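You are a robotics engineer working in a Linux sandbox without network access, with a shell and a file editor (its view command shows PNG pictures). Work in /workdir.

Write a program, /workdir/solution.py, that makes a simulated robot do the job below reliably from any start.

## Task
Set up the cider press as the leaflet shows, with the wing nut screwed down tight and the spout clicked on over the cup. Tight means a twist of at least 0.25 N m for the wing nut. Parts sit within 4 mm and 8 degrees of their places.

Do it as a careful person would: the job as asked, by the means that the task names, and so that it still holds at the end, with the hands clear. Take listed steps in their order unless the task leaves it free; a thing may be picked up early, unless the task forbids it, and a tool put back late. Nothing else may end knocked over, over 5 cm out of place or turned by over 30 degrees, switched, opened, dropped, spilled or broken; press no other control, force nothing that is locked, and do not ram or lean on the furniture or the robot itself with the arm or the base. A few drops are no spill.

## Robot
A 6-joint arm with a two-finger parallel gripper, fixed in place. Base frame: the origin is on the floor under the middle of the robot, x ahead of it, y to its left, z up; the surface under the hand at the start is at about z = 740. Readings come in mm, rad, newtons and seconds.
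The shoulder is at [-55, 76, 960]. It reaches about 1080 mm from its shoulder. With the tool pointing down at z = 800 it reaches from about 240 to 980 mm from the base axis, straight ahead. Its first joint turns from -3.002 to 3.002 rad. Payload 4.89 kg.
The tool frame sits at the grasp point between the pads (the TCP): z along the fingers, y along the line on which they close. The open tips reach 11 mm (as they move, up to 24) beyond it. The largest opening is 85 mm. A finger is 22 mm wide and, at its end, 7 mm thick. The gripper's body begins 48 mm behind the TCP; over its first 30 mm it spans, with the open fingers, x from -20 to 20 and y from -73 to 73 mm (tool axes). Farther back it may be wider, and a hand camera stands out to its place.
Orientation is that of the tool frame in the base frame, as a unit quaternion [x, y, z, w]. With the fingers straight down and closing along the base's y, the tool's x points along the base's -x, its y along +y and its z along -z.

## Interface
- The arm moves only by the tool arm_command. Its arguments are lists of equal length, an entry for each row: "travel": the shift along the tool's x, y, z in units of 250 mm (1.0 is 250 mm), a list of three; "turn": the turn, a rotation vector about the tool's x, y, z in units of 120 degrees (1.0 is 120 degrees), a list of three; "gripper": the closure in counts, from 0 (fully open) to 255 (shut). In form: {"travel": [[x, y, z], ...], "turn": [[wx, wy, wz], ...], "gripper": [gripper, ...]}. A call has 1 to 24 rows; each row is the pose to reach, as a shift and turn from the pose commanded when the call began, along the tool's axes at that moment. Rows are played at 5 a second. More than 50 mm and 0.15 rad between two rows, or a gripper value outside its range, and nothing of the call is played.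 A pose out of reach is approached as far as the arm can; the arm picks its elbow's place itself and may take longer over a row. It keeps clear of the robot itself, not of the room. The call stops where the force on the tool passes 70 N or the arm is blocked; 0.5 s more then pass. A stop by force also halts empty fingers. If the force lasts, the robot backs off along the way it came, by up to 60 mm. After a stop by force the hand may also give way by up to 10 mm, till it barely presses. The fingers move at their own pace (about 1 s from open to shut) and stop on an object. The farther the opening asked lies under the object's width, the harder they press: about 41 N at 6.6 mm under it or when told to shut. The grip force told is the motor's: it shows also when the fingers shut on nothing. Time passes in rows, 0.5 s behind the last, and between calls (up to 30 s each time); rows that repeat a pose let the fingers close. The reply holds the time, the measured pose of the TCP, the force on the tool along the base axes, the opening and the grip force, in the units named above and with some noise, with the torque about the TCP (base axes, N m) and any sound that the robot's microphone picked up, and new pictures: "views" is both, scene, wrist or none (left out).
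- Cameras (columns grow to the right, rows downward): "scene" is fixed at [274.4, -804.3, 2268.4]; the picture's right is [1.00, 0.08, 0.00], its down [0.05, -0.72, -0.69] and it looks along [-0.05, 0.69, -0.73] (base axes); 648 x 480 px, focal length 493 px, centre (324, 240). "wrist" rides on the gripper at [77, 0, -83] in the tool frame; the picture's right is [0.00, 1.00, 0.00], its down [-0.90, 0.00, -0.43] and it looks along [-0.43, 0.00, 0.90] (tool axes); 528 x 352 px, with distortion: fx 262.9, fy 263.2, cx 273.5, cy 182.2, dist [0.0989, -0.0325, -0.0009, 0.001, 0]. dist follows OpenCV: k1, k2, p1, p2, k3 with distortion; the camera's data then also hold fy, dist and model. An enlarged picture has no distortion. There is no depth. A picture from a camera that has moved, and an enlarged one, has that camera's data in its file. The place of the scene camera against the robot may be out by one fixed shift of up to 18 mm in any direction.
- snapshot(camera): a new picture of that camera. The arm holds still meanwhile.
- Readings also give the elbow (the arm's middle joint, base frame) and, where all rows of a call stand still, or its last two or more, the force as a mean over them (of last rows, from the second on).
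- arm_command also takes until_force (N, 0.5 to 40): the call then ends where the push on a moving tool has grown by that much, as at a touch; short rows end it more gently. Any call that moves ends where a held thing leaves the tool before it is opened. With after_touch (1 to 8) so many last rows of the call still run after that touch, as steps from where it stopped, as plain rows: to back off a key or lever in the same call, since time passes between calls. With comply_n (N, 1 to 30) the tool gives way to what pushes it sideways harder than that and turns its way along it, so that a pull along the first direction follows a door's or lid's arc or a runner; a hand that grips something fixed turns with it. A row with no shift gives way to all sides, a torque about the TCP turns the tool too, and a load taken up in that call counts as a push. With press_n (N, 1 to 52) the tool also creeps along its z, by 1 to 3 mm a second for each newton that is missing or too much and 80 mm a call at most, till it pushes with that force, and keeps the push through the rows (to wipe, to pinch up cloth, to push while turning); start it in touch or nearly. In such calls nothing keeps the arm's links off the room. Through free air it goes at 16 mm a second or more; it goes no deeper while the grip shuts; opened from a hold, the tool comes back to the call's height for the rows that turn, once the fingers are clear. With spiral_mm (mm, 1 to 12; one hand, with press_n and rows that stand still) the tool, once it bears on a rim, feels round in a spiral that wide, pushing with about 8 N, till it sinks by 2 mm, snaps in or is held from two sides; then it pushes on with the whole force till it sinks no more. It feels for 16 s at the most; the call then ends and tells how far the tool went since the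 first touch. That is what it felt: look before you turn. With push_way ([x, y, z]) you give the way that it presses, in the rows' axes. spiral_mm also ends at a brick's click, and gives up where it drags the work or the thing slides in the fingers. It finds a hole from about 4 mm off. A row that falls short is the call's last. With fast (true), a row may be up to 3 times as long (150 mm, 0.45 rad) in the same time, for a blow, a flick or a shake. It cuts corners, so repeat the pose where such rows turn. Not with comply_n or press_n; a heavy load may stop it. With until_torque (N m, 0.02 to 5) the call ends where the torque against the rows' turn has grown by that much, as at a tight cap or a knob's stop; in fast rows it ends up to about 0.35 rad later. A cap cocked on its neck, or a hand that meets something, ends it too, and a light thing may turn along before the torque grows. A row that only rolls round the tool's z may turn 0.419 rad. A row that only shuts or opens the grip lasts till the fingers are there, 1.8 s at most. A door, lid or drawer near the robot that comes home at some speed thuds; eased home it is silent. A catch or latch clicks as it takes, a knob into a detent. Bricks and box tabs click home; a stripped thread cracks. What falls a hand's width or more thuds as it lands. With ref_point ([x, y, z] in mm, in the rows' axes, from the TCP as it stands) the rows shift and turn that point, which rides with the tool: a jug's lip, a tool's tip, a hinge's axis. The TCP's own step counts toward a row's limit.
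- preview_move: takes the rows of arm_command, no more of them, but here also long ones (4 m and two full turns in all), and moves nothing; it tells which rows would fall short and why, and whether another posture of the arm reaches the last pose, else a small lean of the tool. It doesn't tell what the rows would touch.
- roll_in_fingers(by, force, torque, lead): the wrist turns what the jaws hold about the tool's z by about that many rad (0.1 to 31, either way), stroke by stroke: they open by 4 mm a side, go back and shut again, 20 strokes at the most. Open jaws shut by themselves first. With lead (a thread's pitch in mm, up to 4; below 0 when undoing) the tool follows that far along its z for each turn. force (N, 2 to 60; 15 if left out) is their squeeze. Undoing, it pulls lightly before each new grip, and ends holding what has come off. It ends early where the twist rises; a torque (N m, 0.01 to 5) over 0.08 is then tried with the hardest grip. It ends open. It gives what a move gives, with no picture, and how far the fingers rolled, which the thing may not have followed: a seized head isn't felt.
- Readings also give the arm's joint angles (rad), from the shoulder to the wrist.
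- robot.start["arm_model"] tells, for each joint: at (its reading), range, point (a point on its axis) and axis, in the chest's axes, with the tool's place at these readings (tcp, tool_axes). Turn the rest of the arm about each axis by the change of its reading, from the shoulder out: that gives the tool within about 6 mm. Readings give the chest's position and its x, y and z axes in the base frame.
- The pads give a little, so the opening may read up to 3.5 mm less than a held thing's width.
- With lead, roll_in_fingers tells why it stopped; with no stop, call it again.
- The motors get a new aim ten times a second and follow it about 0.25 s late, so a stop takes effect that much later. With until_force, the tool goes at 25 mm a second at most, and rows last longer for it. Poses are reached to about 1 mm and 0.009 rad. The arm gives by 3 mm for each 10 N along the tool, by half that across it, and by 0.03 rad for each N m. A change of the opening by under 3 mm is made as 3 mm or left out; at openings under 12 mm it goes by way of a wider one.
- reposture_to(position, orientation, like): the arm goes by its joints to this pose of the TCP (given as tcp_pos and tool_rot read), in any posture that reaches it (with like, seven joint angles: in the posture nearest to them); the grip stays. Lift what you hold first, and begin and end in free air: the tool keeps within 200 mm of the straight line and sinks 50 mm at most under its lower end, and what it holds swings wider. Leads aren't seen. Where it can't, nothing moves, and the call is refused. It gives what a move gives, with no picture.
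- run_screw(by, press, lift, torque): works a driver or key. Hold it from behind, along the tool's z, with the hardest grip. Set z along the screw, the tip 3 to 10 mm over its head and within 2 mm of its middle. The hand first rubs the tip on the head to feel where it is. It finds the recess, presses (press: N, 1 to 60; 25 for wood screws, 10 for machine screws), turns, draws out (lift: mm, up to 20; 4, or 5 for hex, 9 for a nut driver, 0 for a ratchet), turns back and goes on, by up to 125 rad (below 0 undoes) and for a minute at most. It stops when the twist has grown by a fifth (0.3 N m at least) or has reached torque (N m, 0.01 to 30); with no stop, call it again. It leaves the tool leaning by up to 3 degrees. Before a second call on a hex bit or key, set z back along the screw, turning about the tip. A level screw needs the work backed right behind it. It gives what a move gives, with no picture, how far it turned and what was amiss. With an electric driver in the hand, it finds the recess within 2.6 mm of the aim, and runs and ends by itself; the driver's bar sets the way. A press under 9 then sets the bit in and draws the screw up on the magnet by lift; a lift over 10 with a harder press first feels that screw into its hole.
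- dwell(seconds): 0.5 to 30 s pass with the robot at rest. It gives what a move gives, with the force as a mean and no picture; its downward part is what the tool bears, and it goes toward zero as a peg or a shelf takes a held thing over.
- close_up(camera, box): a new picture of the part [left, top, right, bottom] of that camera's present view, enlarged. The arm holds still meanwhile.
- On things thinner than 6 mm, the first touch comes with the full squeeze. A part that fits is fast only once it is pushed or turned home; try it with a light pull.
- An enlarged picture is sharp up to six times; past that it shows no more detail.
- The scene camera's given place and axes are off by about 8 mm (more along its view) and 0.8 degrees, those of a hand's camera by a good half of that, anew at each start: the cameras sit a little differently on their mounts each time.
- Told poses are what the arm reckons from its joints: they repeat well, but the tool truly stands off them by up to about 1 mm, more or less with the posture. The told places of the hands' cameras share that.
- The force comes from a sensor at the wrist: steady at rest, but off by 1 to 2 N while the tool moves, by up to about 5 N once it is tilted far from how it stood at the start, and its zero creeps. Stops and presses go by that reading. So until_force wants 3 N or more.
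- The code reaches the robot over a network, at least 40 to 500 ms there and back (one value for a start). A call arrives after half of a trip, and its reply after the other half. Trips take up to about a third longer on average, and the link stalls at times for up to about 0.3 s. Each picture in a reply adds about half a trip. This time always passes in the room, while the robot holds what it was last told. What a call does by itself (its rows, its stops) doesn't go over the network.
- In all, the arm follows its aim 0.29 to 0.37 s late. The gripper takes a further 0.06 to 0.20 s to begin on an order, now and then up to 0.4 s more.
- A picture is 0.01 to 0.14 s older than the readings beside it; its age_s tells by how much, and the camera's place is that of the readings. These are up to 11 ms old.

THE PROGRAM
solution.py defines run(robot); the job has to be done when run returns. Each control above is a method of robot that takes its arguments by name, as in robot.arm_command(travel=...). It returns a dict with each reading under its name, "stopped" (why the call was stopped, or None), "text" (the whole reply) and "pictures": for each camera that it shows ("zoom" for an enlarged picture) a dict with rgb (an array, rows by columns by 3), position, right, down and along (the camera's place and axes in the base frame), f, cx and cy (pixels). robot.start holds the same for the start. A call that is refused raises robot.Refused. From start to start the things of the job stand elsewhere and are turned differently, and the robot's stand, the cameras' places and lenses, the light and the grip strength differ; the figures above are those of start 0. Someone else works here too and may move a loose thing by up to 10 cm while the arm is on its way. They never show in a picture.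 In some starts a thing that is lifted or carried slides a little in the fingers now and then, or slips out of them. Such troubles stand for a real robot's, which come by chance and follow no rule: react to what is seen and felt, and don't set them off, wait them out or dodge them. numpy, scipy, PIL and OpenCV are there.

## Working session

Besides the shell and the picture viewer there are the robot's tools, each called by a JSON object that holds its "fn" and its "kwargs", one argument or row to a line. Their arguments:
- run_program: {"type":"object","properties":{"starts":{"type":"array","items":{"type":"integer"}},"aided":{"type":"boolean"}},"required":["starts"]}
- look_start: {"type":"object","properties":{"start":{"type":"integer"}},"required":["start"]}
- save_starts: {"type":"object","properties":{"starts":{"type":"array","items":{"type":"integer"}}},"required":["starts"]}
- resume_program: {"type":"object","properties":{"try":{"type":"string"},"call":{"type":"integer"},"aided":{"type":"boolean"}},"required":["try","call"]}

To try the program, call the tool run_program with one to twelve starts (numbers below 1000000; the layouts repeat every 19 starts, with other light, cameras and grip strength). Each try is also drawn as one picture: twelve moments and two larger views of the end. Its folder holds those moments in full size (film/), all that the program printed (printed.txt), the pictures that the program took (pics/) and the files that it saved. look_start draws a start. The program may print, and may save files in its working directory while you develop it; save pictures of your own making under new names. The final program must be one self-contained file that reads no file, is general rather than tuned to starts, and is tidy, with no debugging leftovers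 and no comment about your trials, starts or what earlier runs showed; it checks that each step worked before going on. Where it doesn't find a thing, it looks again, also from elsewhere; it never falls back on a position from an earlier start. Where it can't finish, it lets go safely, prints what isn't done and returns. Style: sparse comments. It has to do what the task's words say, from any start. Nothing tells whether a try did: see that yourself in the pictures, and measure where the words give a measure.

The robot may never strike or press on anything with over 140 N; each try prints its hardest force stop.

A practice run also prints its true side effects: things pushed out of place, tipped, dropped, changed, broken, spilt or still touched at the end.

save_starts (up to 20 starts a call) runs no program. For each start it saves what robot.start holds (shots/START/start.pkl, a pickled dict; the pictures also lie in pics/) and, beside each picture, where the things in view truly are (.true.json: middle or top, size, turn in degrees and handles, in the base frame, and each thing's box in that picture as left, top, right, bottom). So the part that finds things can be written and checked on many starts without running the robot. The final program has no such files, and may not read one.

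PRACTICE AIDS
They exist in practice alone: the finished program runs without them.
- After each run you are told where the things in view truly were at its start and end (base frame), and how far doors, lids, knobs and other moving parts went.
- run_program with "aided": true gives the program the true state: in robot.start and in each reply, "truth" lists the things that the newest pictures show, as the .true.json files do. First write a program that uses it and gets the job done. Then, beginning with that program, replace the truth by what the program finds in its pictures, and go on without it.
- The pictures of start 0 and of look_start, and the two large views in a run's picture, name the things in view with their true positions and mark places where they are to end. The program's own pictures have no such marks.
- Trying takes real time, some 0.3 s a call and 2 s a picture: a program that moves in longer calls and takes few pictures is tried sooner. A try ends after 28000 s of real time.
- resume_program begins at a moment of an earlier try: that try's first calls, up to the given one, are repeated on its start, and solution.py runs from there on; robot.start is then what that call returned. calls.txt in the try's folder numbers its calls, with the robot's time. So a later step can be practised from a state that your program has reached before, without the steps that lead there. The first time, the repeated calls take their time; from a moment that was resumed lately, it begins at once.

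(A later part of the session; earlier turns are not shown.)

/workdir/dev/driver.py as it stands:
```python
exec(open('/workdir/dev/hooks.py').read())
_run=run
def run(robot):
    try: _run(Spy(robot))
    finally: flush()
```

{"fn": "run_program", "kwargs": {
  "starts": [80,81,82,83,84,85,86,87,88,89,90,91]
}}

```text
start 80: the program ran to its end; ended at 1061 s after 499 calls; force stops 0; side effects: none; picture: runs/038_start80/film.png
truly, at the start (base frame, mm): cider press stand middle [614.0, 317.0, 852.0], turned -45.0 degrees; drain plate middle [404.0, 413.0, 756.0], turned -41.0 degrees; apple pulp basket middle [385.0, 580.0, 783.0], turned -41.0 degrees; half board middle [818.0, 228.0, 760.0], turned -45.0 degrees; half board middle [914.0, 132.0, 760.0], turned -45.0 degrees; press block middle [689.0, 175.0, 757.0], turned -137.0 degrees; press block middle [703.0, 106.0, 757.0], turned -120.0 degrees; press block middle [817.0, -8.0, 757.0], turned 103.0 degrees; press block middle [792.0, 61.0, 757.0], turned 45.0 degrees; pressure plate middle [872.0, 45.0, 756.0], turned -45.0 degrees; cider cup middle [491.0, 504.0, 766.0], turned -41.0 degrees; wing nut middle [713.0, -34.0, 754.0], turned 4.0 degrees; juice spout middle [331.0, 490.0, 758.0], turned -180.0 degrees; painted tray middle [390.0, 503.0, 747.0], turned -41.0 degrees
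truly, at the end (base frame, mm): cider press stand middle [614.0, 317.0, 852.0], turned -45.0 degrees; drain plate middle [639.0, 341.0, 818.0], turned -41.0 degrees; apple pulp basket middle [638.0, 342.0, 849.0], turned -45.0 degrees; half board middle [660.0, 363.0, 885.0], turned -45.0 degrees; half board middle [617.0, 320.0, 885.0], turned 135.0 degrees; press block middle [622.0, 324.0, 916.0], turned -45.0 degrees; press block middle [655.0, 358.0, 916.0], turned 136.0 degrees; press block middle [655.0, 325.0, 902.0], turned -135.0 degrees; press block middle [622.0, 358.0, 902.0], turned 45.0 degrees; pressure plate middle [639.0, 341.0, 937.0], turned 45.0 degrees; cider cup middle [551.0, 254.0, 774.0], turned -71.0 degrees; wing nut middle [638.0, 341.0, 961.0], turned -12.0 degrees; juice spout middle [568.0, 271.0, 816.0], turned -45.0 degrees; painted tray middle [801.0, 115.0, 747.0], turned -45.0 degrees; painted tray middle [390.0, 503.0, 747.0], turned -41.0 degrees
The cider press is set up.

start 81: the program ran to its end; ended at 1142 s after 554 calls; force stops 0; side effects: none; picture: runs/038_start81/film.png
truly, at the start (base frame, mm): cider press stand middle [684.0, 175.0, 852.0], turned -45.0 degrees; drain plate middle [471.0, 254.0, 756.0], turned -45.0 degrees; apple pulp basket middle [463.0, 422.0, 783.0], turned -45.0 degrees; half board middle [888.0, 87.0, 760.0], turned -45.0 degrees; half board middle [985.0, -9.0, 760.0], turned -45.0 degrees; press block middle [761.0, 21.0, 757.0], turned 45.0 degrees; press block middle [795.0, -13.0, 757.0], turned 45.0 degrees; press block middle [904.0, -239.0, 751.0], turned -136.0 degrees; press block middle [893.0, -13.0, 757.0], turned 131.0 degrees; pressure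 plate middle [943.0, -97.0, 756.0], turned -45.0 degrees; cider cup middle [585.0, 364.0, 766.0], turned 117.0 degrees; wing nut middle [989.0, -153.0, 754.0], turned 48.0 degrees; juice spout middle [359.0, 327.0, 758.0], turned -92.0 degrees
truly, at the end (base frame, mm): cider press stand middle [684.0, 176.0, 852.0], turned -45.0 degrees; drain plate middle [709.0, 200.0, 818.0], turned -75.0 degrees; apple pulp basket middle [709.0, 200.0, 849.0], turned -45.0 degrees; half board middle [687.0, 179.0, 885.0], turned 135.0 degrees; half board middle [730.0, 222.0, 885.0], turned -45.0 degrees; press block middle [692.0, 183.0, 916.0], turned -45.0 degrees; press block middle [692.0, 217.0, 902.0], turned 44.0 degrees; press block middle [727.0, 217.0, 916.0], turned -46.0 degrees; press block middle [725.0, 183.0, 902.0], turned -136.0 degrees; pressure plate middle [709.0, 200.0, 937.0], turned 43.0 degrees; cider cup middle [621.0, 113.0, 774.0], turned 117.0 degrees; wing nut middle [708.0, 200.0, 961.0], turned 141.0 degrees; juice spout middle [639.0, 130.0, 816.0], turned -45.0 degrees; painted tray middle [463.0, 345.0, 747.0], turned -45.0 degrees; painted tray middle [872.0, -25.0, 747.0], turned -45.0 degrees
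The cider press is set up.

start 82: the program ran to its end; ended at 1228 s after 507 calls; force stops 0; side effects: none; picture: runs/038_start82/film.png
truly, at the start (base frame, mm): cider press stand middle [614.0, 175.0, 852.0], turned -45.0 degrees; drain plate middle [421.0, 272.0, 756.0], turned -45.0 degrees; apple pulp basket middle [412.0, 441.0, 783.0], turned -45.0 degrees; half board middle [818.0, 87.0, 760.0], turned -45.0 degrees; half board middle [914.0, -9.0, 760.0], turned -45.0 degrees; press block middle [690.0, 21.0, 757.0], turned 45.0 degrees; press block middle [724.0, -13.0, 757.0], turned 45.0 degrees; press block middle [744.0, -90.0, 757.0], turned -133.0 degrees; press block middle [997.0, -72.0, 751.0], turned -126.0 degrees; pressure plate middle [872.0, -97.0, 756.0], turned -45.0 degrees; cider cup middle [529.0, 352.0, 766.0], turned -45.0 degrees; wing nut middle [757.0, -198.0, 754.0], turned -28.0 degrees; painted tray middle [801.0, -26.0, 747.0], turned -45.0 degrees
truly, at the end (base frame, mm): cider press stand middle [614.0, 176.0, 852.0], turned -45.0 degrees; drain plate middle [638.0, 201.0, 818.0], turned -90.0 degrees; apple pulp basket middle [637.0, 202.0, 849.0], turned -45.0 degrees; half board middle [659.0, 222.0, 885.0], turned -45.0 degrees; half board middle [616.0, 179.0, 885.0], turned 135.0 degrees; press block middle [621.0, 218.0, 902.0], turned 44.0 degrees; press block middle [655.0, 218.0, 916.0], turned -46.0 degrees; press block middle [655.0, 183.0, 902.0], turned 44.0 degrees; press block middle [620.0, 185.0, 916.0], turned 134.0 degrees; pressure plate middle [637.0, 201.0, 937.0], turned -121.0 degrees; cider cup middle [550.0, 113.0, 774.0], turned -15.0 degrees; wing nut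 middle [638.0, 200.0, 961.0], turned -69.0 degrees; juice spout middle [568.0, 130.0, 816.0], turned -45.0 degrees; painted tray middle [412.0, 363.0, 747.0], turned -45.0 degrees; painted tray middle [801.0, -26.0, 747.0], turned -45.0 degrees
The cider press is set up.

start 83: the program ran to its end; ended at 1885 s after 763 calls; force stops 0; side effects: cider block3 on the floor; picture: runs/038_start83/film.png
truly, at the start (base frame, mm): cider press stand middle [578.0, 282.0, 852.0], turned -45.0 degrees; drain plate middle [385.0, 378.0, 756.0], turned -45.0 degrees; apple pulp basket middle [377.0, 547.0, 783.0], turned -45.0 degrees; half board middle [782.0, 193.0, 760.0], turned -45.0 degrees; half board middle [845.0, 104.0, 760.0], turned 23.0 degrees; press block middle [655.0, 127.0, 757.0], turned 45.0 degrees; press block middle [689.0, 93.0, 757.0], turned 45.0 degrees; press block middle [723.0, 60.0, 757.0], turned 45.0 degrees; press block middle [647.0, -19.0, 751.0], turned -45.0 degrees; pressure plate middle [785.0, -32.0, 756.0], turned 135.0 degrees; cider cup middle [493.0, 458.0, 766.0], turned -45.0 degrees; wing nut middle [781.0, -138.0, 757.0], turned -63.0 degrees; juice spout middle [265.0, 435.0, 758.0], turned -11.0 degrees; painted tray middle [377.0, 469.0, 747.0], turned -45.0 degrees
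truly, at the end (base frame, mm): cider press stand middle [578.0, 282.0, 852.0], turned -45.0 degrees; drain plate middle [603.0, 306.0, 818.0], turned -27.0 degrees; apple pulp basket middle [603.0, 306.0, 849.0], turned -45.0 degrees; half board middle [624.0, 327.0, 885.0], turned -45.0 degrees; half board middle [581.0, 284.0, 885.0], turned 135.0 degrees; press block middle [620.0, 289.0, 902.0], turned 45.0 degrees; press block middle [386.0, -155.0, 11.0], turned -26.0 degrees; pressure plate middle [785.0, -32.0, 756.0], turned 135.0 degrees; wing nut middle [782.0, -138.0, 757.0], turned -63.0 degrees; painted tray middle [766.0, 80.0, 747.0], turned -45.0 degrees; cider press leaflet middle [876.0, 480.0, 873.0], turned -48.0 degrees
Stopped: the block was not found. Not done: block, pressure plate, wing nut, cup, spout

start 84: the program ran to its end; ended at 988 s after 492 calls; force stops 0; side effects: none; picture: runs/038_start84/film.png
truly, at the start (base frame, mm): cider press stand middle [578.0, 211.0, 852.0], turned -45.0 degrees; drain plate middle [385.0, 308.0, 756.0], turned -45.0 degrees; apple pulp basket middle [377.0, 476.0, 783.0], turned -45.0 degrees; half board middle [782.0, 122.0, 760.0], turned -45.0 degrees; half board middle [879.0, 26.0, 760.0], turned -45.0 degrees; press block middle [655.0, 57.0, 757.0], turned 45.0 degrees; press block middle [689.0, 23.0, 757.0], turned 45.0 degrees; press block middle [758.0, 9.0, 757.0], turned 37.0 degrees; press block middle [757.0, -45.0, 757.0], turned 45.0 degrees; pressure plate middle [837.0, -61.0, 756.0], turned -45.0 degrees; cider cup middle [493.0, 388.0, 766.0], turned -45.0 degrees; wing nut middle [743.0, -181.0, 754.0], turned -66.0 degrees; juice spout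 middle [289.0, 419.0, 758.0], turned -115.0 degrees; painted tray middle [766.0, 9.0, 747.0], turned -45.0 degrees
truly, at the end (base frame, mm): cider press stand middle [578.0, 211.0, 852.0], turned -45.0 degrees; drain plate middle [603.0, 235.0, 818.0], turned -135.0 degrees; apple pulp basket middle [603.0, 235.0, 849.0], turned -45.0 degrees; half board middle [625.0, 256.0, 885.0], turned -45.0 degrees; half board middle [581.0, 214.0, 885.0], turned 135.0 degrees; press block middle [620.0, 252.0, 916.0], turned 134.0 degrees; press block middle [620.0, 218.0, 902.0], turned -136.0 degrees; press block middle [585.0, 218.0, 916.0], turned -46.0 degrees; press block middle [586.0, 252.0, 902.0], turned -136.0 degrees; pressure plate middle [603.0, 235.0, 937.0], turned -121.0 degrees; cider cup middle [515.0, 148.0, 774.0], turned -60.0 degrees; wing nut middle [602.0, 235.0, 961.0], turned -32.0 degrees; juice spout middle [533.0, 165.0, 816.0], turned -45.0 degrees; painted tray middle [766.0, 9.0, 747.0], turned -45.0 degrees; painted tray middle [377.0, 398.0, 747.0], turned -45.0 degrees
The cider press is set up.

start 85: the program ran to its end; ended at 1004 s after 489 calls; force stops 0; side effects: none; picture: runs/038_start85/film.png
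truly, at the start (base frame, mm): cider press stand middle [578.0, 352.0, 852.0], turned -45.0 degrees; drain plate middle [385.0, 449.0, 756.0], turned -45.0 degrees; apple pulp basket middle [377.0, 617.0, 783.0], turned -45.0 degrees; half board middle [782.0, 263.0, 760.0], turned -45.0 degrees; half board middle [879.0, 167.0, 760.0], turned -45.0 degrees; press block middle [655.0, 198.0, 757.0], turned 45.0 degrees; press block middle [689.0, 164.0, 757.0], turned 45.0 degrees; press block middle [723.0, 130.0, 757.0], turned 45.0 degrees; press block middle [757.0, 96.0, 757.0], turned 45.0 degrees; pressure plate middle [837.0, 80.0, 756.0], turned -45.0 degrees; cider cup middle [494.0, 529.0, 766.0], turned -45.0 degrees; wing nut middle [803.0, -48.0, 757.0], turned 125.0 degrees; juice spout middle [312.0, 510.0, 758.0], turned -76.0 degrees; painted tray middle [766.0, 151.0, 747.0], turned -45.0 degrees
truly, at the end (base frame, mm): cider press stand middle [578.0, 352.0, 852.0], turned -45.0 degrees; drain plate middle [603.0, 377.0, 818.0], turned -45.0 degrees; apple pulp basket middle [603.0, 376.0, 849.0], turned -45.0 degrees; half board middle [625.0, 398.0, 885.0], turned -45.0 degrees; half board middle [582.0, 355.0, 885.0], turned 135.0 degrees; press block middle [586.0, 394.0, 902.0], turned 44.0 degrees; press block middle [586.0, 361.0, 916.0], turned -46.0 degrees; press block middle [620.0, 360.0, 902.0], turned 44.0 degrees; press block middle [621.0, 393.0, 916.0], turned -45.0 degrees; pressure plate middle [603.0, 377.0, 937.0], turned -120.0 degrees; cider cup middle [515.0, 289.0, 774.0], turned -75.0 degrees; wing nut middle [602.0, 376.0, 961.0], turned 163.0 degrees; juice spout middle [533.0, 307.0, 816.0], turned -45.0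 degrees; painted tray middle [766.0, 151.0, 747.0], turned -45.0 degrees; painted tray middle [377.0, 539.0, 747.0], turned -45.0 degrees
The cider press is set up.

start 86: the program ran to its end; ended at 1026 s after 529 calls; force stops 0; side effects: none; picture: runs/038_start86/film.png
truly, at the start (base frame, mm): cider press stand middle [614.0, 388.0, 852.0], turned -45.0 degrees; drain plate middle [421.0, 484.0, 756.0], turned -45.0 degrees; apple pulp basket middle [412.0, 653.0, 783.0], turned -45.0 degrees; half board middle [818.0, 299.0, 760.0], turned -45.0 degrees; half board middle [914.0, 203.0, 760.0], turned -45.0 degrees; press block middle [690.0, 233.0, 757.0], turned 45.0 degrees; press block middle [699.0, 178.0, 757.0], turned 48.0 degrees; press block middle [720.0, 41.0, 751.0], turned -35.0 degrees; press block middle [792.0, 132.0, 757.0], turned 45.0 degrees; pressure plate middle [872.0, 115.0, 756.0], turned -45.0 degrees; cider cup middle [529.0, 564.0, 766.0], turned -45.0 degrees; wing nut middle [809.0, -26.0, 754.0], turned -55.0 degrees; juice spout middle [324.0, 553.0, 758.0], turned -50.0 degrees; painted tray middle [412.0, 575.0, 747.0], turned -45.0 degrees
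truly, at the end (base frame, mm): cider press stand middle [614.0, 388.0, 852.0], turned -45.0 degrees; drain plate middle [638.0, 411.0, 818.0], turned -75.0 degrees; apple pulp basket middle [638.0, 411.0, 849.0], turned -45.0 degrees; half board middle [660.0, 433.0, 885.0], turned -45.0 degrees; half board middle [617.0, 390.0, 885.0], turned 135.0 degrees; press block middle [622.0, 429.0, 902.0], turned 45.0 degrees; press block middle [622.0, 394.0, 916.0], turned 136.0 degrees; press block middle [655.0, 395.0, 902.0], turned 45.0 degrees; press block middle [655.0, 428.0, 916.0], turned -45.0 degrees; pressure plate middle [638.0, 412.0, 937.0], turned 45.0 degrees; cider cup middle [551.0, 324.0, 774.0], turned -86.0 degrees; wing nut middle [638.0, 412.0, 961.0], turned -1.0 degrees; juice spout middle [568.0, 342.0, 816.0], turned -45.0 degrees; painted tray middle [412.0, 575.0, 747.0], turned -45.0 degrees; painted tray middle [801.0, 186.0, 747.0], turned -45.0 degrees; cider press leaflet middle [875.0, 593.0, 873.0], turned -44.0 degrees
The cider press is set up.

start 87: the program ran to its end; ended at 980 s after 506 calls; force stops 0; side effects: none; picture: runs/038_start87/film.png
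truly, at the start (base frame, mm): cider press stand middle [649.0, 282.0, 852.0], turned -45.0 degrees; drain plate middle [456.0, 378.0, 756.0], turned -45.0 degrees; apple pulp basket middle [447.0, 547.0, 783.0], turned -45.0 degrees; half board middle [853.0, 193.0, 760.0], turned -45.0 degrees; half board middle [949.0, 97.0, 760.0], turned -45.0 degrees; press block middle [725.0, 127.0, 757.0], turned 45.0 degrees; press block middle [636.0, 71.0, 751.0], turned 119.0 degrees; press block middle [806.0, 71.0, 757.0], turned -146.0 degrees; press block middle [827.0, 26.0, 757.0], turned 45.0 degrees; pressure plate middle [907.0, 9.0, 756.0], turned -45.0 degrees; cider cup middle [564.0, 458.0, 766.0], turned -45.0 degrees; wing nut middle [837.0, -66.0, 760.0], turned -155.0 degrees; juice spout middle [314.0, 496.0, 758.0], turned -46.0 degrees
truly, at the end (base frame, mm): cider press stand middle [649.0, 282.0, 852.0], turned -45.0 degrees; drain plate middle [673.0, 306.0, 818.0], turned -44.0 degrees; apple pulp basket middle [674.0, 306.0, 849.0], turned -45.0 degrees; half board middle [695.0, 327.0, 885.0], turned -45.0 degrees; half board middle [652.0, 284.0, 885.0], turned 135.0 degrees; press block middle [690.0, 322.0, 916.0], turned 135.0 degrees; press block middle [657.0, 288.0, 916.0], turned -44.0 degrees; press block middle [691.0, 289.0, 902.0], turned -135.0 degrees; press block middle [657.0, 322.0, 902.0], turned 45.0 degrees; pressure plate middle [673.0, 305.0, 937.0], turned 45.0 degrees; cider cup middle [586.0, 219.0, 774.0], turned -75.0 degrees; wing nut middle [673.0, 306.0, 961.0], turned 166.0 degrees; juice spout middle [603.0, 236.0, 816.0], turned -45.0 degrees; painted tray middle [448.0, 469.0, 747.0], turned -45.0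 degrees; painted tray middle [837.0, 80.0, 747.0], turned -45.0 degrees
The cider press is set up.

start 88: the program ran to its end; ended at 1091 s after 490 calls; force stops 0; side effects: none; picture: runs/038_start88/film.png
truly, at the start (base frame, mm): cider press stand middle [614.0, 387.0, 852.0], turned -45.0 degrees; drain plate middle [420.0, 553.0, 756.0], turned -50.0 degrees; apple pulp basket middle [427.0, 722.0, 783.0], turned -50.0 degrees; half board middle [818.0, 291.0, 760.0], turned -45.0 degrees; half board middle [914.0, 195.0, 760.0], turned -45.0 degrees; press block middle [690.0, 226.0, 757.0], turned 45.0 degrees; press block middle [724.0, 192.0, 757.0], turned 45.0 degrees; press block middle [832.0, 192.0, 757.0], turned 135.0 degrees; press block middle [777.0, -30.0, 751.0], turned 164.0 degrees; pressure plate middle [872.0, 108.0, 756.0], turned -45.0 degrees; cider cup middle [526.0, 650.0, 766.0], turned 142.0 degrees; wing nut middle [807.0, 49.0, 760.0], turned -45.0 degrees
truly, at the end (base frame, mm): cider press stand middle [614.0, 388.0, 852.0], turned -45.0 degrees; drain plate middle [638.0, 411.0, 818.0], turned -51.0 degrees; apple pulp basket middle [638.0, 411.0, 849.0], turned -45.0 degrees; half board middle [660.0, 433.0, 885.0], turned -45.0 degrees; half board middle [616.0, 390.0, 885.0], turned 135.0 degrees; press block middle [621.0, 428.0, 902.0], turned 45.0 degrees; press block middle [655.0, 428.0, 916.0], turned -45.0 degrees; press block middle [655.0, 394.0, 902.0], turned -135.0 degrees; press block middle [621.0, 394.0, 916.0], turned 135.0 degrees; pressure plate middle [638.0, 411.0, 937.0], turned 45.0 degrees; cider cup middle [551.0, 324.0, 774.0], turned 97.0 degrees;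 wing nut middle [638.0, 412.0, 961.0], turned 2.0 degrees; juice spout middle [568.0, 342.0, 816.0], turned -45.0 degrees; painted tray middle [801.0, 179.0, 747.0], turned -45.0 degrees
The cider press is set up.

start 89: the program ran to its end; ended at 1208 s after 594 calls; force stops 0; side effects: none; picture: runs/038_start89/film.png
truly, at the start (base frame, mm): cider press stand middle [649.0, 423.0, 852.0], turned -45.0 degrees; drain plate middle [456.0, 520.0, 756.0], turned -45.0 degrees; apple pulp basket middle [447.0, 688.0, 783.0], turned -45.0 degrees; half board middle [853.0, 334.0, 760.0], turned -45.0 degrees; half board middle [949.0, 238.0, 760.0], turned -45.0 degrees; press block middle [725.0, 269.0, 757.0], turned 45.0 degrees; press block middle [738.0, 218.0, 757.0], turned 31.0 degrees; press block middle [793.0, 201.0, 757.0], turned 45.0 degrees; press block middle [827.0, 167.0, 757.0], turned 45.0 degrees; pressure plate middle [907.0, 151.0, 756.0], turned -45.0 degrees; cider cup middle [564.0, 600.0, 766.0], turned -45.0 degrees; wing nut middle [731.0, 99.0, 754.0], turned -73.0 degrees; juice spout middle [370.0, 628.0, 758.0], turned 135.0 degrees; painted tray middle [447.0, 610.0, 747.0], turned -45.0 degrees
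truly, at the end (base frame, mm): cider press stand middle [649.0, 423.0, 852.0], turned -45.0 degrees; drain plate middle [674.0, 447.0, 818.0], turned -45.0 degrees; apple pulp basket middle [673.0, 448.0, 849.0], turned -45.0 degrees; half board middle [695.0, 469.0, 885.0], turned -45.0 degrees; half board middle [652.0, 427.0, 885.0], turned 134.0 degrees; press block middle [656.0, 464.0, 902.0], turned 45.0 degrees; press block middle [657.0, 430.0, 916.0], turned -44.0 degrees; press block middle [690.0, 430.0, 902.0], turned 45.0 degrees; press block middle [690.0, 464.0, 916.0], turned -45.0 degrees; pressure plate middle [674.0, 448.0, 937.0], turned 46.0 degrees; cider cup middle [586.0, 360.0, 774.0], turned -91.0 degrees; wing nut middle [673.0, 447.0, 961.0], turned -1.0 degrees; juice spout middle [603.0, 377.0, 816.0], turned -45.0 degrees; painted tray middle [447.0, 610.0, 747.0], turned -45.0 degrees; painted tray middle [836.0, 221.0, 747.0], turned -45.0 degrees; cider press leaflet middle [867.0, 650.0, 873.0], turned -46.0 degrees
The cider press is set up.

start 90: the program ran to its end; ended at 1074 s after 532 calls; force stops 0; side effects: none; picture: runs/038_start90/film.png
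truly, at the start (base frame, mm): cider press stand middle [649.0, 281.0, 852.0], turned -45.0 degrees; drain plate middle [429.0, 369.0, 756.0], turned -49.0 degrees; apple pulp basket middle [431.0, 537.0, 783.0], turned -49.0 degrees; half board middle [849.0, 187.0, 760.0], turned -44.0 degrees; half board middle [995.0, -3.0, 754.0], turned -135.0 degrees; press block middle [722.0, 120.0, 757.0], turned 46.0 degrees; press block middle [756.0, 87.0, 757.0], turned 46.0 degrees; press block middle [790.0, 53.0, 757.0], turned 46.0 degrees; press block middle [825.0, 20.0, 757.0], turned 46.0 degrees; pressure plate middle [905.0, 4.0, 756.0], turned -44.0 degrees; cider cup middle [534.0, 470.0, 766.0], turned 136.0 degrees; wing nut middle [978.0, 79.0, 760.0], turned -112.0 degrees; juice spout middle [374.0, 458.0, 758.0], turned -91.0 degrees
truly, at the end (base frame, mm): cider press stand middle [649.0, 282.0, 852.0], turned -45.0 degrees; drain plate middle [673.0, 306.0, 818.0], turned -76.0 degrees; apple pulp basket middle [674.0, 306.0, 849.0], turned -45.0 degrees; half board middle [695.0, 327.0, 885.0], turned -45.0 degrees; half board middle [652.0, 285.0, 885.0], turned 135.0 degrees; press block middle [656.0, 288.0, 916.0], turned 135.0 degrees; press block middle [691.0, 289.0, 902.0], turned 45.0 degrees; press block middle [691.0, 323.0, 916.0], turned -45.0 degrees; press block middle [657.0, 323.0, 902.0], turned 45.0 degrees; pressure plate middle [674.0, 306.0, 937.0], turned -63.0 degrees; cider cup middle [586.0, 219.0, 774.0], turned 167.0 degrees; wing nut middle [673.0, 306.0, 961.0], turned -79.0 degrees; juice spout middle [604.0, 236.0, 816.0], turned -45.0 degrees; painted tray middle [833.0, 74.0, 747.0], turned -44.0 degrees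; painted tray middle [426.0, 460.0, 747.0], turned -49.0 degrees; cider press leaflet middle [866.0, 516.0, 873.0], turned -47.0 degrees
The cider press is set up.

start 91: the program ran to its end; ended at 1253 s after 578 calls; force stops 0; side effects: none; picture: runs/038_start91/film.png
truly, at the start (base frame, mm): cider press stand middle [614.0, 387.0, 852.0], turned -45.0 degrees; drain plate middle [421.0, 484.0, 756.0], turned -45.0 degrees; apple pulp basket middle [412.0, 653.0, 783.0], turned -45.0 degrees; half board middle [818.0, 299.0, 760.0], turned -45.0 degrees; half board middle [914.0, 203.0, 760.0], turned -45.0 degrees; press block middle [690.0, 233.0, 757.0], turned 45.0 degrees; press block middle [724.0, 199.0, 757.0], turned 45.0 degrees; press block middle [730.0, 144.0, 757.0], turned -132.0 degrees; press block middle [792.0, 132.0, 757.0], turned 45.0 degrees; pressure plate middle [889.0, 127.0, 756.0], turned -53.0 degrees; cider cup middle [529.0, 564.0, 766.0], turned -45.0 degrees; wing nut middle [817.0, -35.0, 754.0], turned -178.0 degrees; juice spout middle [262.0, 590.0, 758.0], turned -12.0 degrees; painted tray middle [412.0, 575.0, 747.0], turned -45.0 degrees
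truly, at the end (base frame, mm): cider press stand middle [614.0, 387.0, 852.0], turned -45.0 degrees; drain plate middle [638.0, 412.0, 818.0], turned 1.0 degrees; apple pulp basket middle [638.0, 413.0, 849.0], turned -45.0 degrees; half board middle [660.0, 434.0, 885.0], turned -45.0 degrees; half board middle [617.0, 391.0, 885.0], turned 135.0 degrees; press block middle [655.0, 395.0, 902.0], turned 45.0 degrees; press block middle [655.0, 429.0, 916.0], turned 135.0 degrees; press block middle [622.0, 395.0, 916.0], turned 135.0 degrees; press block middle [621.0, 429.0, 902.0], turned 45.0 degrees; pressure plate middle [638.0, 412.0, 937.0], turned 45.0 degrees; cider cup middle [551.0, 325.0, 774.0], turned -90.0 degrees; wing nut middle [638.0, 412.0, 961.0], turned -177.0 degrees; juice spout middle [568.0, 342.0, 816.0], turned -45.0 degrees; painted tray middle [412.0, 575.0, 747.0], turned -45.0 degrees; painted tray middle [801.0, 186.0, 747.0], turned -45.0 degrees
The cider press is set up.
```

```bash
cd /workdir; ls runs/038_start83 runs/038_start83/film; head -5 runs/038_start83/calls.txt | cut -c1-400; grep -n -i 'left the tool\|thud\|slip' runs/038_start83/calls.txt | cut -c1-400; ls runs/038_start83/pics | wc -l
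```

```text
runs/038_start83:
calls.txt
film
film.png
pics
printed.txt
solution.py

runs/038_start83/film:
00_0s.png
01_57s.png
02_106s.png
03_176s.png
04_283s.png
05_448s.png
06_620s.png
07_870s.png
08_1080s.png
09_1331s.png
10_1560s.png
11_1885s.png
1 2.6 s arm_command
2 2.7 s close_up
3 3.0 s close_up
4 8.4 s arm_command
5 8.5 s close_up
498
```

View /workdir/runs/038_start83/film.png

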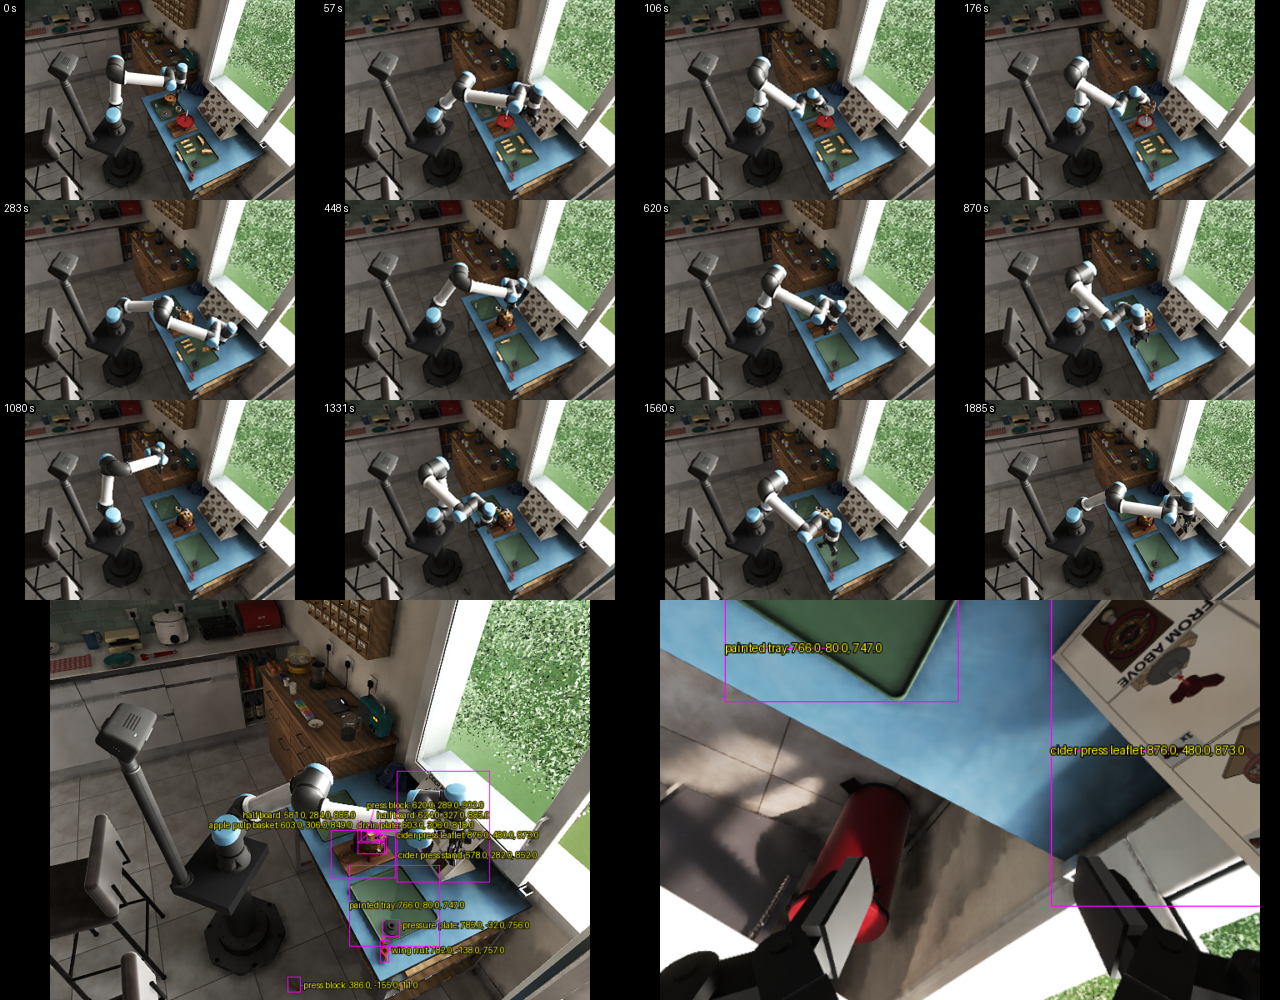

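```bash
cd /workdir; cp dev/driver.py solution.py; awk '$2>330 && $2<470' runs/038_start83/calls.txt | tr '\n' ';' | cut -c1-3500; ls runs/038_start83/pics | sed -n 100,130p
```

```text
153 330.1 s arm_command;154 335.3 s arm_command;155 339.3 s arm_command;156 339.4 s close_up;157 341.9 s arm_command;158 342.0 s close_up;159 344.3 s arm_command;160 344.4 s close_up;161 348.2 s arm_command;162 348.3 s close_up;163 355.4 s arm_command;164 361.1 s arm_command;165 363.3 s arm_command;166 368.6 s arm_command;167 368.7 s close_up;168 370.5 s arm_command;169 374.5 s arm_command;170 374.6 s close_up;171 376.6 s arm_command;172 377.8 s arm_command;173 380.2 s arm_command;174 382.2 s arm_command;175 383.8 s arm_command;176 385.8 s arm_command;177 390.8 s arm_command;178 395.0 s arm_command;179 395.1 s close_up;180 395.4 s close_up;181 396.8 s arm_command;182 398.4 s arm_command;183 400.6 s arm_command;184 402.7 s arm_command;185 403.8 s arm_command;186 405.6 s arm_command;187 407.2 s arm_command;188 409.0 s arm_command;189 409.1 s close_up;190 410.3 s arm_command;191 413.0 s arm_command;192 418.2 s arm_command;193 418.3 s close_up;194 420.1 s arm_command;195 424.1 s arm_command;196 424.2 s close_up;197 426.3 s arm_command;198 427.5 s arm_command;199 429.9 s arm_command;200 431.9 s arm_command;201 433.2 s arm_command;202 435.2 s arm_command;203 440.8 s arm_command;204 441.8 s arm_command;205 446.0 s arm_command;206 446.1 s close_up;207 446.4 s close_up;208 447.8 s arm_command;209 449.4 s arm_command;210 451.5 s arm_command;211 453.7 s arm_command;212 454.9 s arm_command;213 456.6 s arm_command;214 458.2 s arm_command;215 460.0 s arm_command;216 460.1 s close_up;217 461.3 s arm_command;218 464.0 s arm_command;219 469.2 s arm_command;220 469.3 s close_up;
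243_zoom.png
244_zoom.json
244_zoom.png
254_zoom.json
254_zoom.png
258_zoom.json
258_zoom.png
261_zoom.json
261_zoom.png
271_zoom.json
271_zoom.png
272_zoom.json
272_zoom.png
282_zoom.json
282_zoom.png
287_zoom.json
287_zoom.png
291_zoom.json
291_zoom.png
303_zoom.json
303_zoom.png
305_zoom.json
305_zoom.png
308_zoom.json
308_zoom.png
311_zoom.json
311_zoom.png
313_zoom.json
313_zoom.png
315_zoom.json
315_zoom.png
```

{"fn": "run_program", "kwargs": {
  "starts": [83]
}}

```text
start 83: the program ran to its end; ended at 1302 s after 619 calls; force stops 0; side effects: none; picture: runs/039_start83/film.png
truly, at the start (base frame, mm): cider press stand middle [578.0, 282.0, 852.0], turned -45.0 degrees; drain plate middle [385.0, 378.0, 756.0], turned -45.0 degrees; apple pulp basket middle [377.0, 547.0, 783.0], turned -45.0 degrees; half board middle [782.0, 193.0, 760.0], turned -45.0 degrees; half board middle [845.0, 104.0, 760.0], turned 23.0 degrees; press block middle [655.0, 127.0, 757.0], turned 45.0 degrees; press block middle [689.0, 93.0, 757.0], turned 45.0 degrees; press block middle [723.0, 60.0, 757.0], turned 45.0 degrees; press block middle [647.0, -19.0, 751.0], turned -45.0 degrees; pressure plate middle [785.0, -32.0, 756.0], turned 135.0 degrees; cider cup middle [493.0, 458.0, 766.0], turned -45.0 degrees; wing nut middle [781.0, -138.0, 757.0], turned -63.0 degrees; juice spout middle [265.0, 435.0, 758.0], turned -11.0 degrees; painted tray middle [377.0, 469.0, 747.0], turned -45.0 degrees
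truly, at the end (base frame, mm): cider press stand middle [642.0, 311.0, 852.0], turned -46.0 degrees; drain plate middle [667.0, 334.0, 818.0], turned -134.0 degrees; apple pulp basket middle [667.0, 335.0, 849.0], turned -47.0 degrees; half board middle [688.0, 356.0, 885.0], turned -46.0 degrees; half board middle [644.0, 314.0, 885.0], turned 134.0 degrees; press block middle [684.0, 351.0, 916.0], turned 134.0 degrees; press block middle [649.0, 352.0, 902.0], turned 44.0 degrees; press block middle [683.0, 318.0, 902.0], turned -136.0 degrees; press block middle [649.0, 318.0, 916.0], turned -46.0 degrees; pressure plate middle [667.0, 335.0, 937.0], turned 60.0 degrees; cider cup middle [578.0, 249.0, 774.0], turned -91.0 degrees; wing nut middle [666.0, 335.0, 961.0], turned 0.0 degrees; juice spout middle [595.0, 267.0, 816.0], turned -46.0 degrees; painted tray middle [766.0, 80.0, 747.0], turned -45.0 degrees; cider press leaflet middle [876.0, 480.0, 873.0], turned -48.0 degrees; painted tray middle [377.0, 469.0, 747.0], turned -45.0 degrees
[57 p20] SLIP drain plate [-202. -151.  175.]
[74 p26] EXAMINED drain plate [-219. -165.   15.] 1 0.67
[185 p49] SLIP half board [129. -41. 262.]
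[202 p55] EXAMINED half board [153. -40.  20.] 0 0.76
[311 p75] PLAN ASIDE block 1.23 1047 (np.float64(82.3), 0)
[315 p76] PLAN ASIDE block 1.23 1049 (np.float64(82.3), 0)
[336 p80] EXAMINED block [-366.  -59.   17.] 1 0.77
The cider press is set up.
```

```bash
cd /workdir; awk '$1>=215 && $1<=312' runs/038_start83/calls.txt | awk '{printf "%s:%s%s ",$1,$2,($4=="close_up"?"P":"")}'; echo; cat dev/sheet.py; cd runs/038_start83/pics; python3 /workdir/dev/sheet.py /tmp/s.jpg 4 0.6 0.7 $(ls *_zoom.png | awk -F_ '$1+0>=216 && $1+0<=311')
```

```text
215:460.0 216:460.1P 217:461.3 218:464.0 219:469.2 220:469.3P 221:473.5 222:473.6P 223:475.7 224:476.9 225:479.3 226:481.1 227:482.4 228:484.4 229:490.0 230:491.2 231:494.9 232:495.0P 233:495.3P 234:496.7 235:498.2 236:500.4 237:502.5 238:503.6 239:505.4 240:507.0 241:508.8 242:508.9P 243:510.1 244:514.4 245:518.0 246:523.4 247:523.5P 248:525.4 249:529.4 250:529.5P 251:531.6 252:532.8 253:535.2 254:537.2 255:538.6 256:540.5 257:541.9 258:543.7 259:544.9 260:546.6 261:551.6 262:551.7P 263:553.9 264:554.0P 265:557.9 266:558.0P 267:568.7 268:571.1 269:571.1P 270:573.4 271:573.5P 272:577.3 273:577.4P 274:585.4 275:588.9 276:594.3 277:594.4P 278:598.8 279:598.9P 280:601.0 281:602.1 282:604.6 283:606.5 284:607.9 285:609.9 286:613.6 287:615.2 288:617.0 289:618.1 290:620.1 291:622.7 292:622.8P 293:625.0 294:625.1P 295:629.0 296:629.1P 297:635.6 298:640.2 299:640.3P 300:642.9 301:643.0P 302:647.4 303:647.5P 304:649.8 305:649.9P 306:652.2 307:657.8 308:663.8 309:663.9P 310:666.3 311:666.4P 312:668.6 
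import sys,cv2,numpy as np,os
def sheet(files,out,cols=3,scale=1.0,gamma=1.0):
    l=[]
    for x in files:
        im=cv2.imread(x); im=cv2.resize(im,(int(528*scale),int(352*scale)),interpolation=cv2.INTER_CUBIC if scale>1 else cv2.INTER_AREA)
        im=(255*(im/255.)**gamma).astype(np.uint8)
        cv2.putText(im,os.path.basename(x)[:-4][:30],(3,14),0,0.5,(0,255,255),1); l.append(im)
    while len(l)%cols:l.append(l[0]*0)
    cv2.imwrite(out,np.vstack([np.hstack(l[i:i+cols]) for i in range(0,len(l),cols)]))
if __name__=='__main__':
    sheet(sys.argv[5:],sys.argv[1],int(sys.argv[2]),float(sys.argv[3]),float(sys.argv[4]))
```

View /tmp/s.jpg

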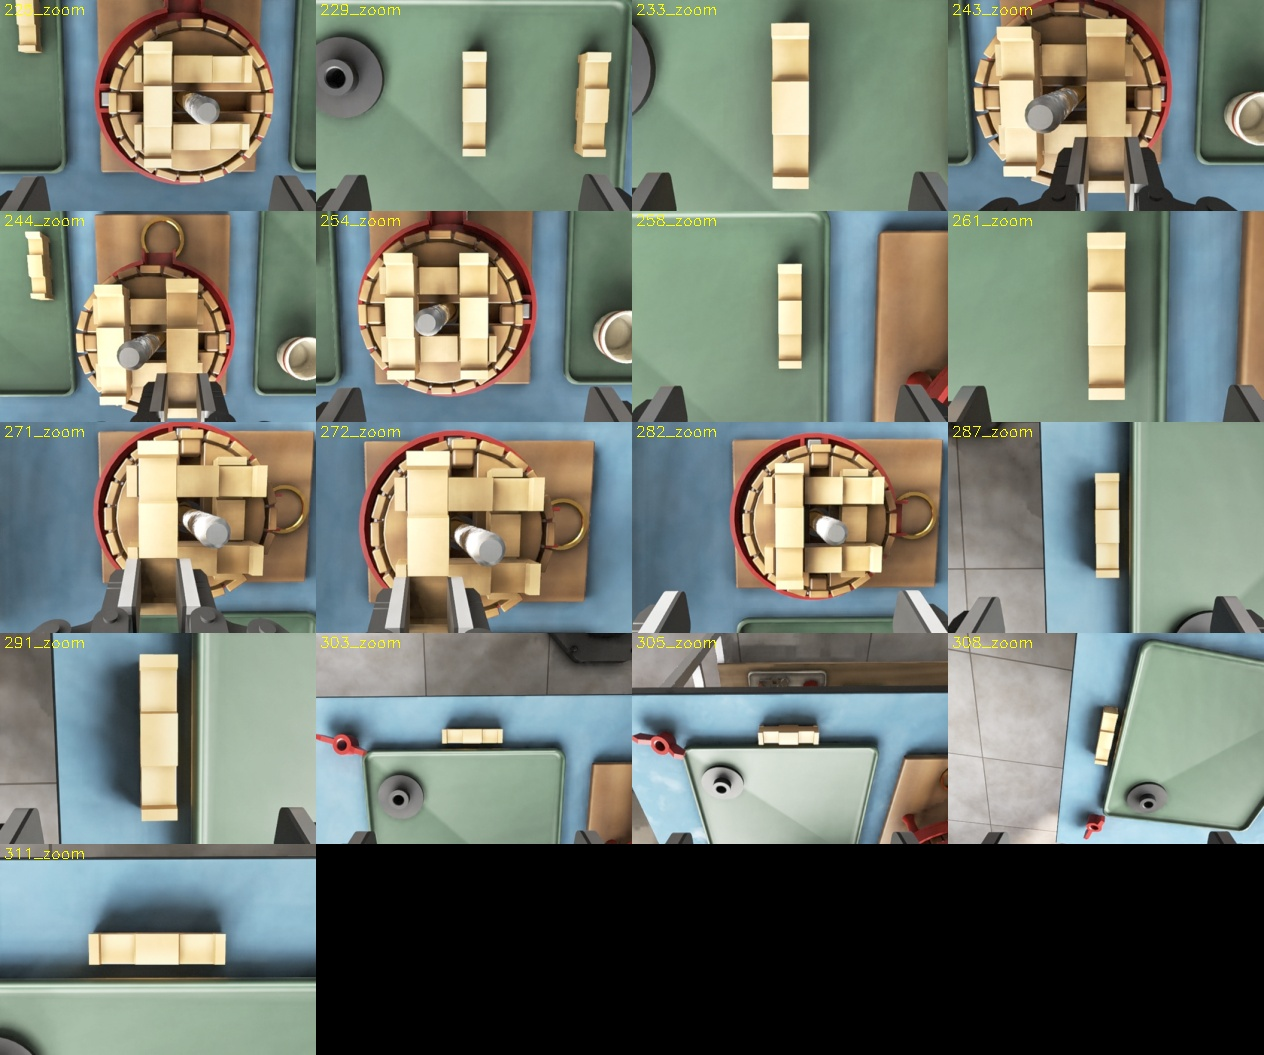

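```bash
cd /workdir/runs/038_start83/pics; python3 /workdir/dev/sheet.py /tmp/s.jpg 4 0.6 0.7 $(ls *_zoom.png | awk -F_ '$1+0>=311 && $1+0<=345'); cd /workdir; grep -v '\] lower\|\] stand\|\] held\|\] off\|\] found\|\] lugs' runs/039_start83/notes.txt | awk -F'[[ ]' '$2>=290 && $2<=360' | cut -c1-200
cat > solution.py <<'E'
def run(robot):
    print(robot.start['text'][:900])
E
```

```text
[290 p72] refit block 0.87 0.89 1.2 0.57 [ 0.09  0.03 -0.02]
[290 p72] refit block 0.82 0.83 1.14 0.62 [-0.02 -0.01  0.05]
[295 p72] gripped 18.2 34.6 [ 0.8  0.1 -0.2] [-0.09 -0.45  0.39]
[296 p72] lifted 18.2 35.1 [ 0.8  0.  -0.5] [ 0.01  0.11 -0.04]
[310 p75] seated block [ 0.13 -0.17  0.3 ] [-0.04 -0.37  0.03] 0.77
[310 p75] CHECKPOINT s7
[311 p75] plan block 53.68
[311 p75] PLAN ASIDE block 1.23 1047 (np.float64(82.3), 0)
[315 p76] refit block 0.87 0.87 0.34 0.33 [-0.21  0.34  0.16]
[315 p76] plan block 53.33
[315 p76] PLAN ASIDE block 1.23 1049 (np.float64(82.3), 0)
[317 p77] refit block 0.91 0.91 0.1 -0.06 [ 0.18  0.11 -0.23]
[317 p77] refit block 0.88 0.88 0.15 0.06 [-0.07 -0.06  0.1 ]
[322 p77] gripped 81.8 35.4 [ 0.6 -0.6  1.5] [0.58 0.45 0.6 ]
[323 p77] lifted 81.8 35.0 [ 0.4 -0.6 -0.3] [ 0.07  0.09 -0.02]
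[336 p80] sightings block 65.55 (-365, -59, 16, 1, 0.77) (-365, -58, 16, 5, 0.6) (-367, -60, 16, 90, 0.3) (-379, -44, 14, 8, 0.27) (-375, -78, 23, 42, 0.21) (-372, -81, 31, 70, 0.18)
[336 p80] EXAMINED block [-366.  -59.   17.] 1 0.77
[337 p80] plan block 0.53
[340 p81] refit block 0.79 0.8 0.54 0.84 [ 0.25 -0.05  0.41]
[340 p81] plan block 0.45
[343 p82] refit block 0.89 0.89 0.67 0.03 [ 0.12  0.21 -0.43]
[343 p82] refit block 0.82 0.82 0.55 0.03 [-0.01 -0.03  0.06]
[348 p82] gripped 18.2 34.5 [0.8 0.5 0.3] [-0.25  0.23  0.07]
[349 p82] lifted 18.2 34.5 [ 1.1  0.1 -0.7] [-0.02  0.17 -0.05]
```

View /tmp/s.jpg

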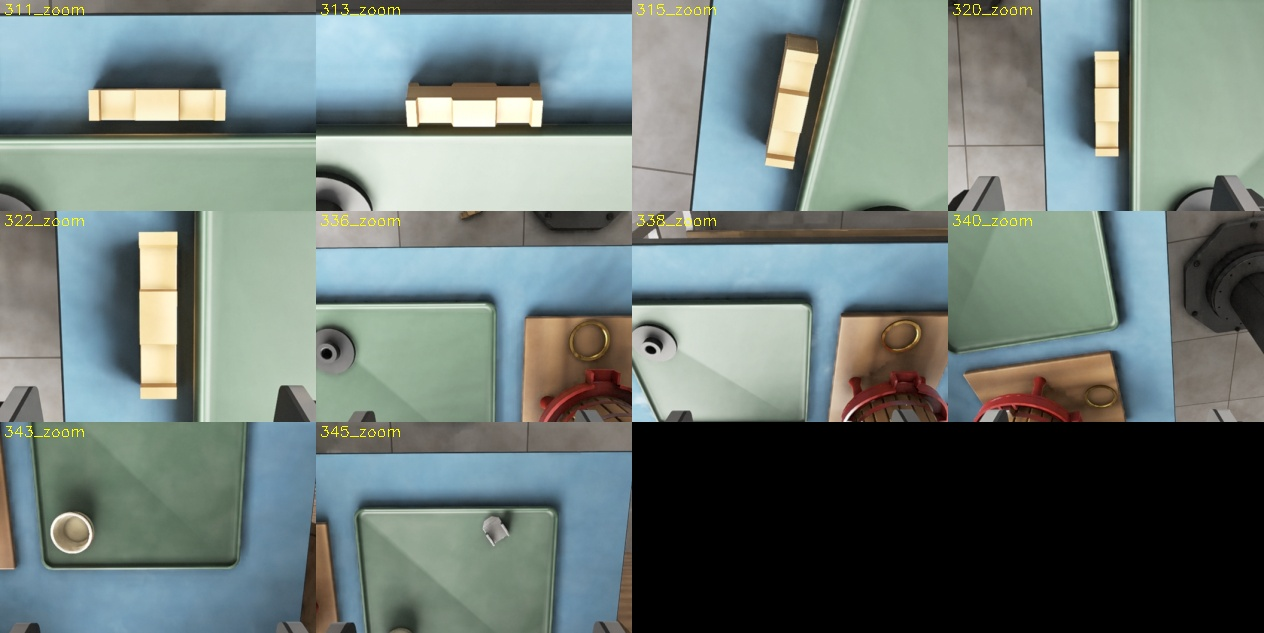

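{"fn": "resume_program", "kwargs": {
  "try": "038_start83",
  "call": 286
}}

```text
start 83: the program ran to its end; ended at 614 s after 0 calls; force stops 0; side effects: cider block3 on the floor; picture: runs/040_start83/film.png
truly, at the start (base frame, mm): cider press stand middle [578.0, 282.0, 852.0], turned -45.0 degrees; drain plate middle [385.0, 378.0, 756.0], turned -45.0 degrees; apple pulp basket middle [377.0, 547.0, 783.0], turned -45.0 degrees; half board middle [782.0, 193.0, 760.0], turned -45.0 degrees; half board middle [845.0, 104.0, 760.0], turned 23.0 degrees; press block middle [655.0, 127.0, 757.0], turned 45.0 degrees; press block middle [689.0, 93.0, 757.0], turned 45.0 degrees; press block middle [723.0, 60.0, 757.0], turned 45.0 degrees; press block middle [647.0, -19.0, 751.0], turned -45.0 degrees; pressure plate middle [785.0, -32.0, 756.0], turned 135.0 degrees; cider cup middle [493.0, 458.0, 766.0], turned -45.0 degrees; wing nut middle [781.0, -138.0, 757.0], turned -63.0 degrees; juice spout middle [265.0, 435.0, 758.0], turned -11.0 degrees; painted tray middle [377.0, 469.0, 747.0], turned -45.0 degrees
truly, at the end (base frame, mm): cider press stand middle [578.0, 282.0, 852.0], turned -45.0 degrees; drain plate middle [603.0, 306.0, 818.0], turned -27.0 degrees; apple pulp basket middle [603.0, 306.0, 849.0], turned -45.0 degrees; half board middle [624.0, 327.0, 885.0], turned -45.0 degrees; half board middle [581.0, 284.0, 885.0], turned 135.0 degrees; press block middle [620.0, 289.0, 902.0], turned 45.0 degrees; press block middle [600.0, -210.0, 349.0], turned -31.0 degrees; pressure plate middle [785.0, -32.0, 756.0], turned 135.0 degrees; wing nut middle [782.0, -138.0, 757.0], turned -63.0 degrees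; painted tray middle [766.0, 80.0, 747.0], turned -45.0 degrees
clock: 613.6
tcp_pos: [630.5, 87.4, 945.1]
tool_rot: [-0.178, 0.972, -0.029, -0.152]
force: [0.4, -0.1, -0.4]
moment: [0.02, 0.09, -0.03]
gripper_width: 6.3
grip_force: 0.1
joint angles: [-0.031, 0.424, 0.0, 1.522, 1.658, 1.691, -0.375]
elbow: [235.0, 1.9, 1347.0]
joints allow a turn about the tool's z of: [3.316, -2.618]
chest position: [0.0, -0.1, 960.0]
chest axes: [[1.0, 0.0, 0.0], [0.0, 1.0, 0.0], [0.0, 0.0, 1.0]]
heard: thud
stopped in row 15: the held thing left the tool; the commanded pose is now the measured one
```

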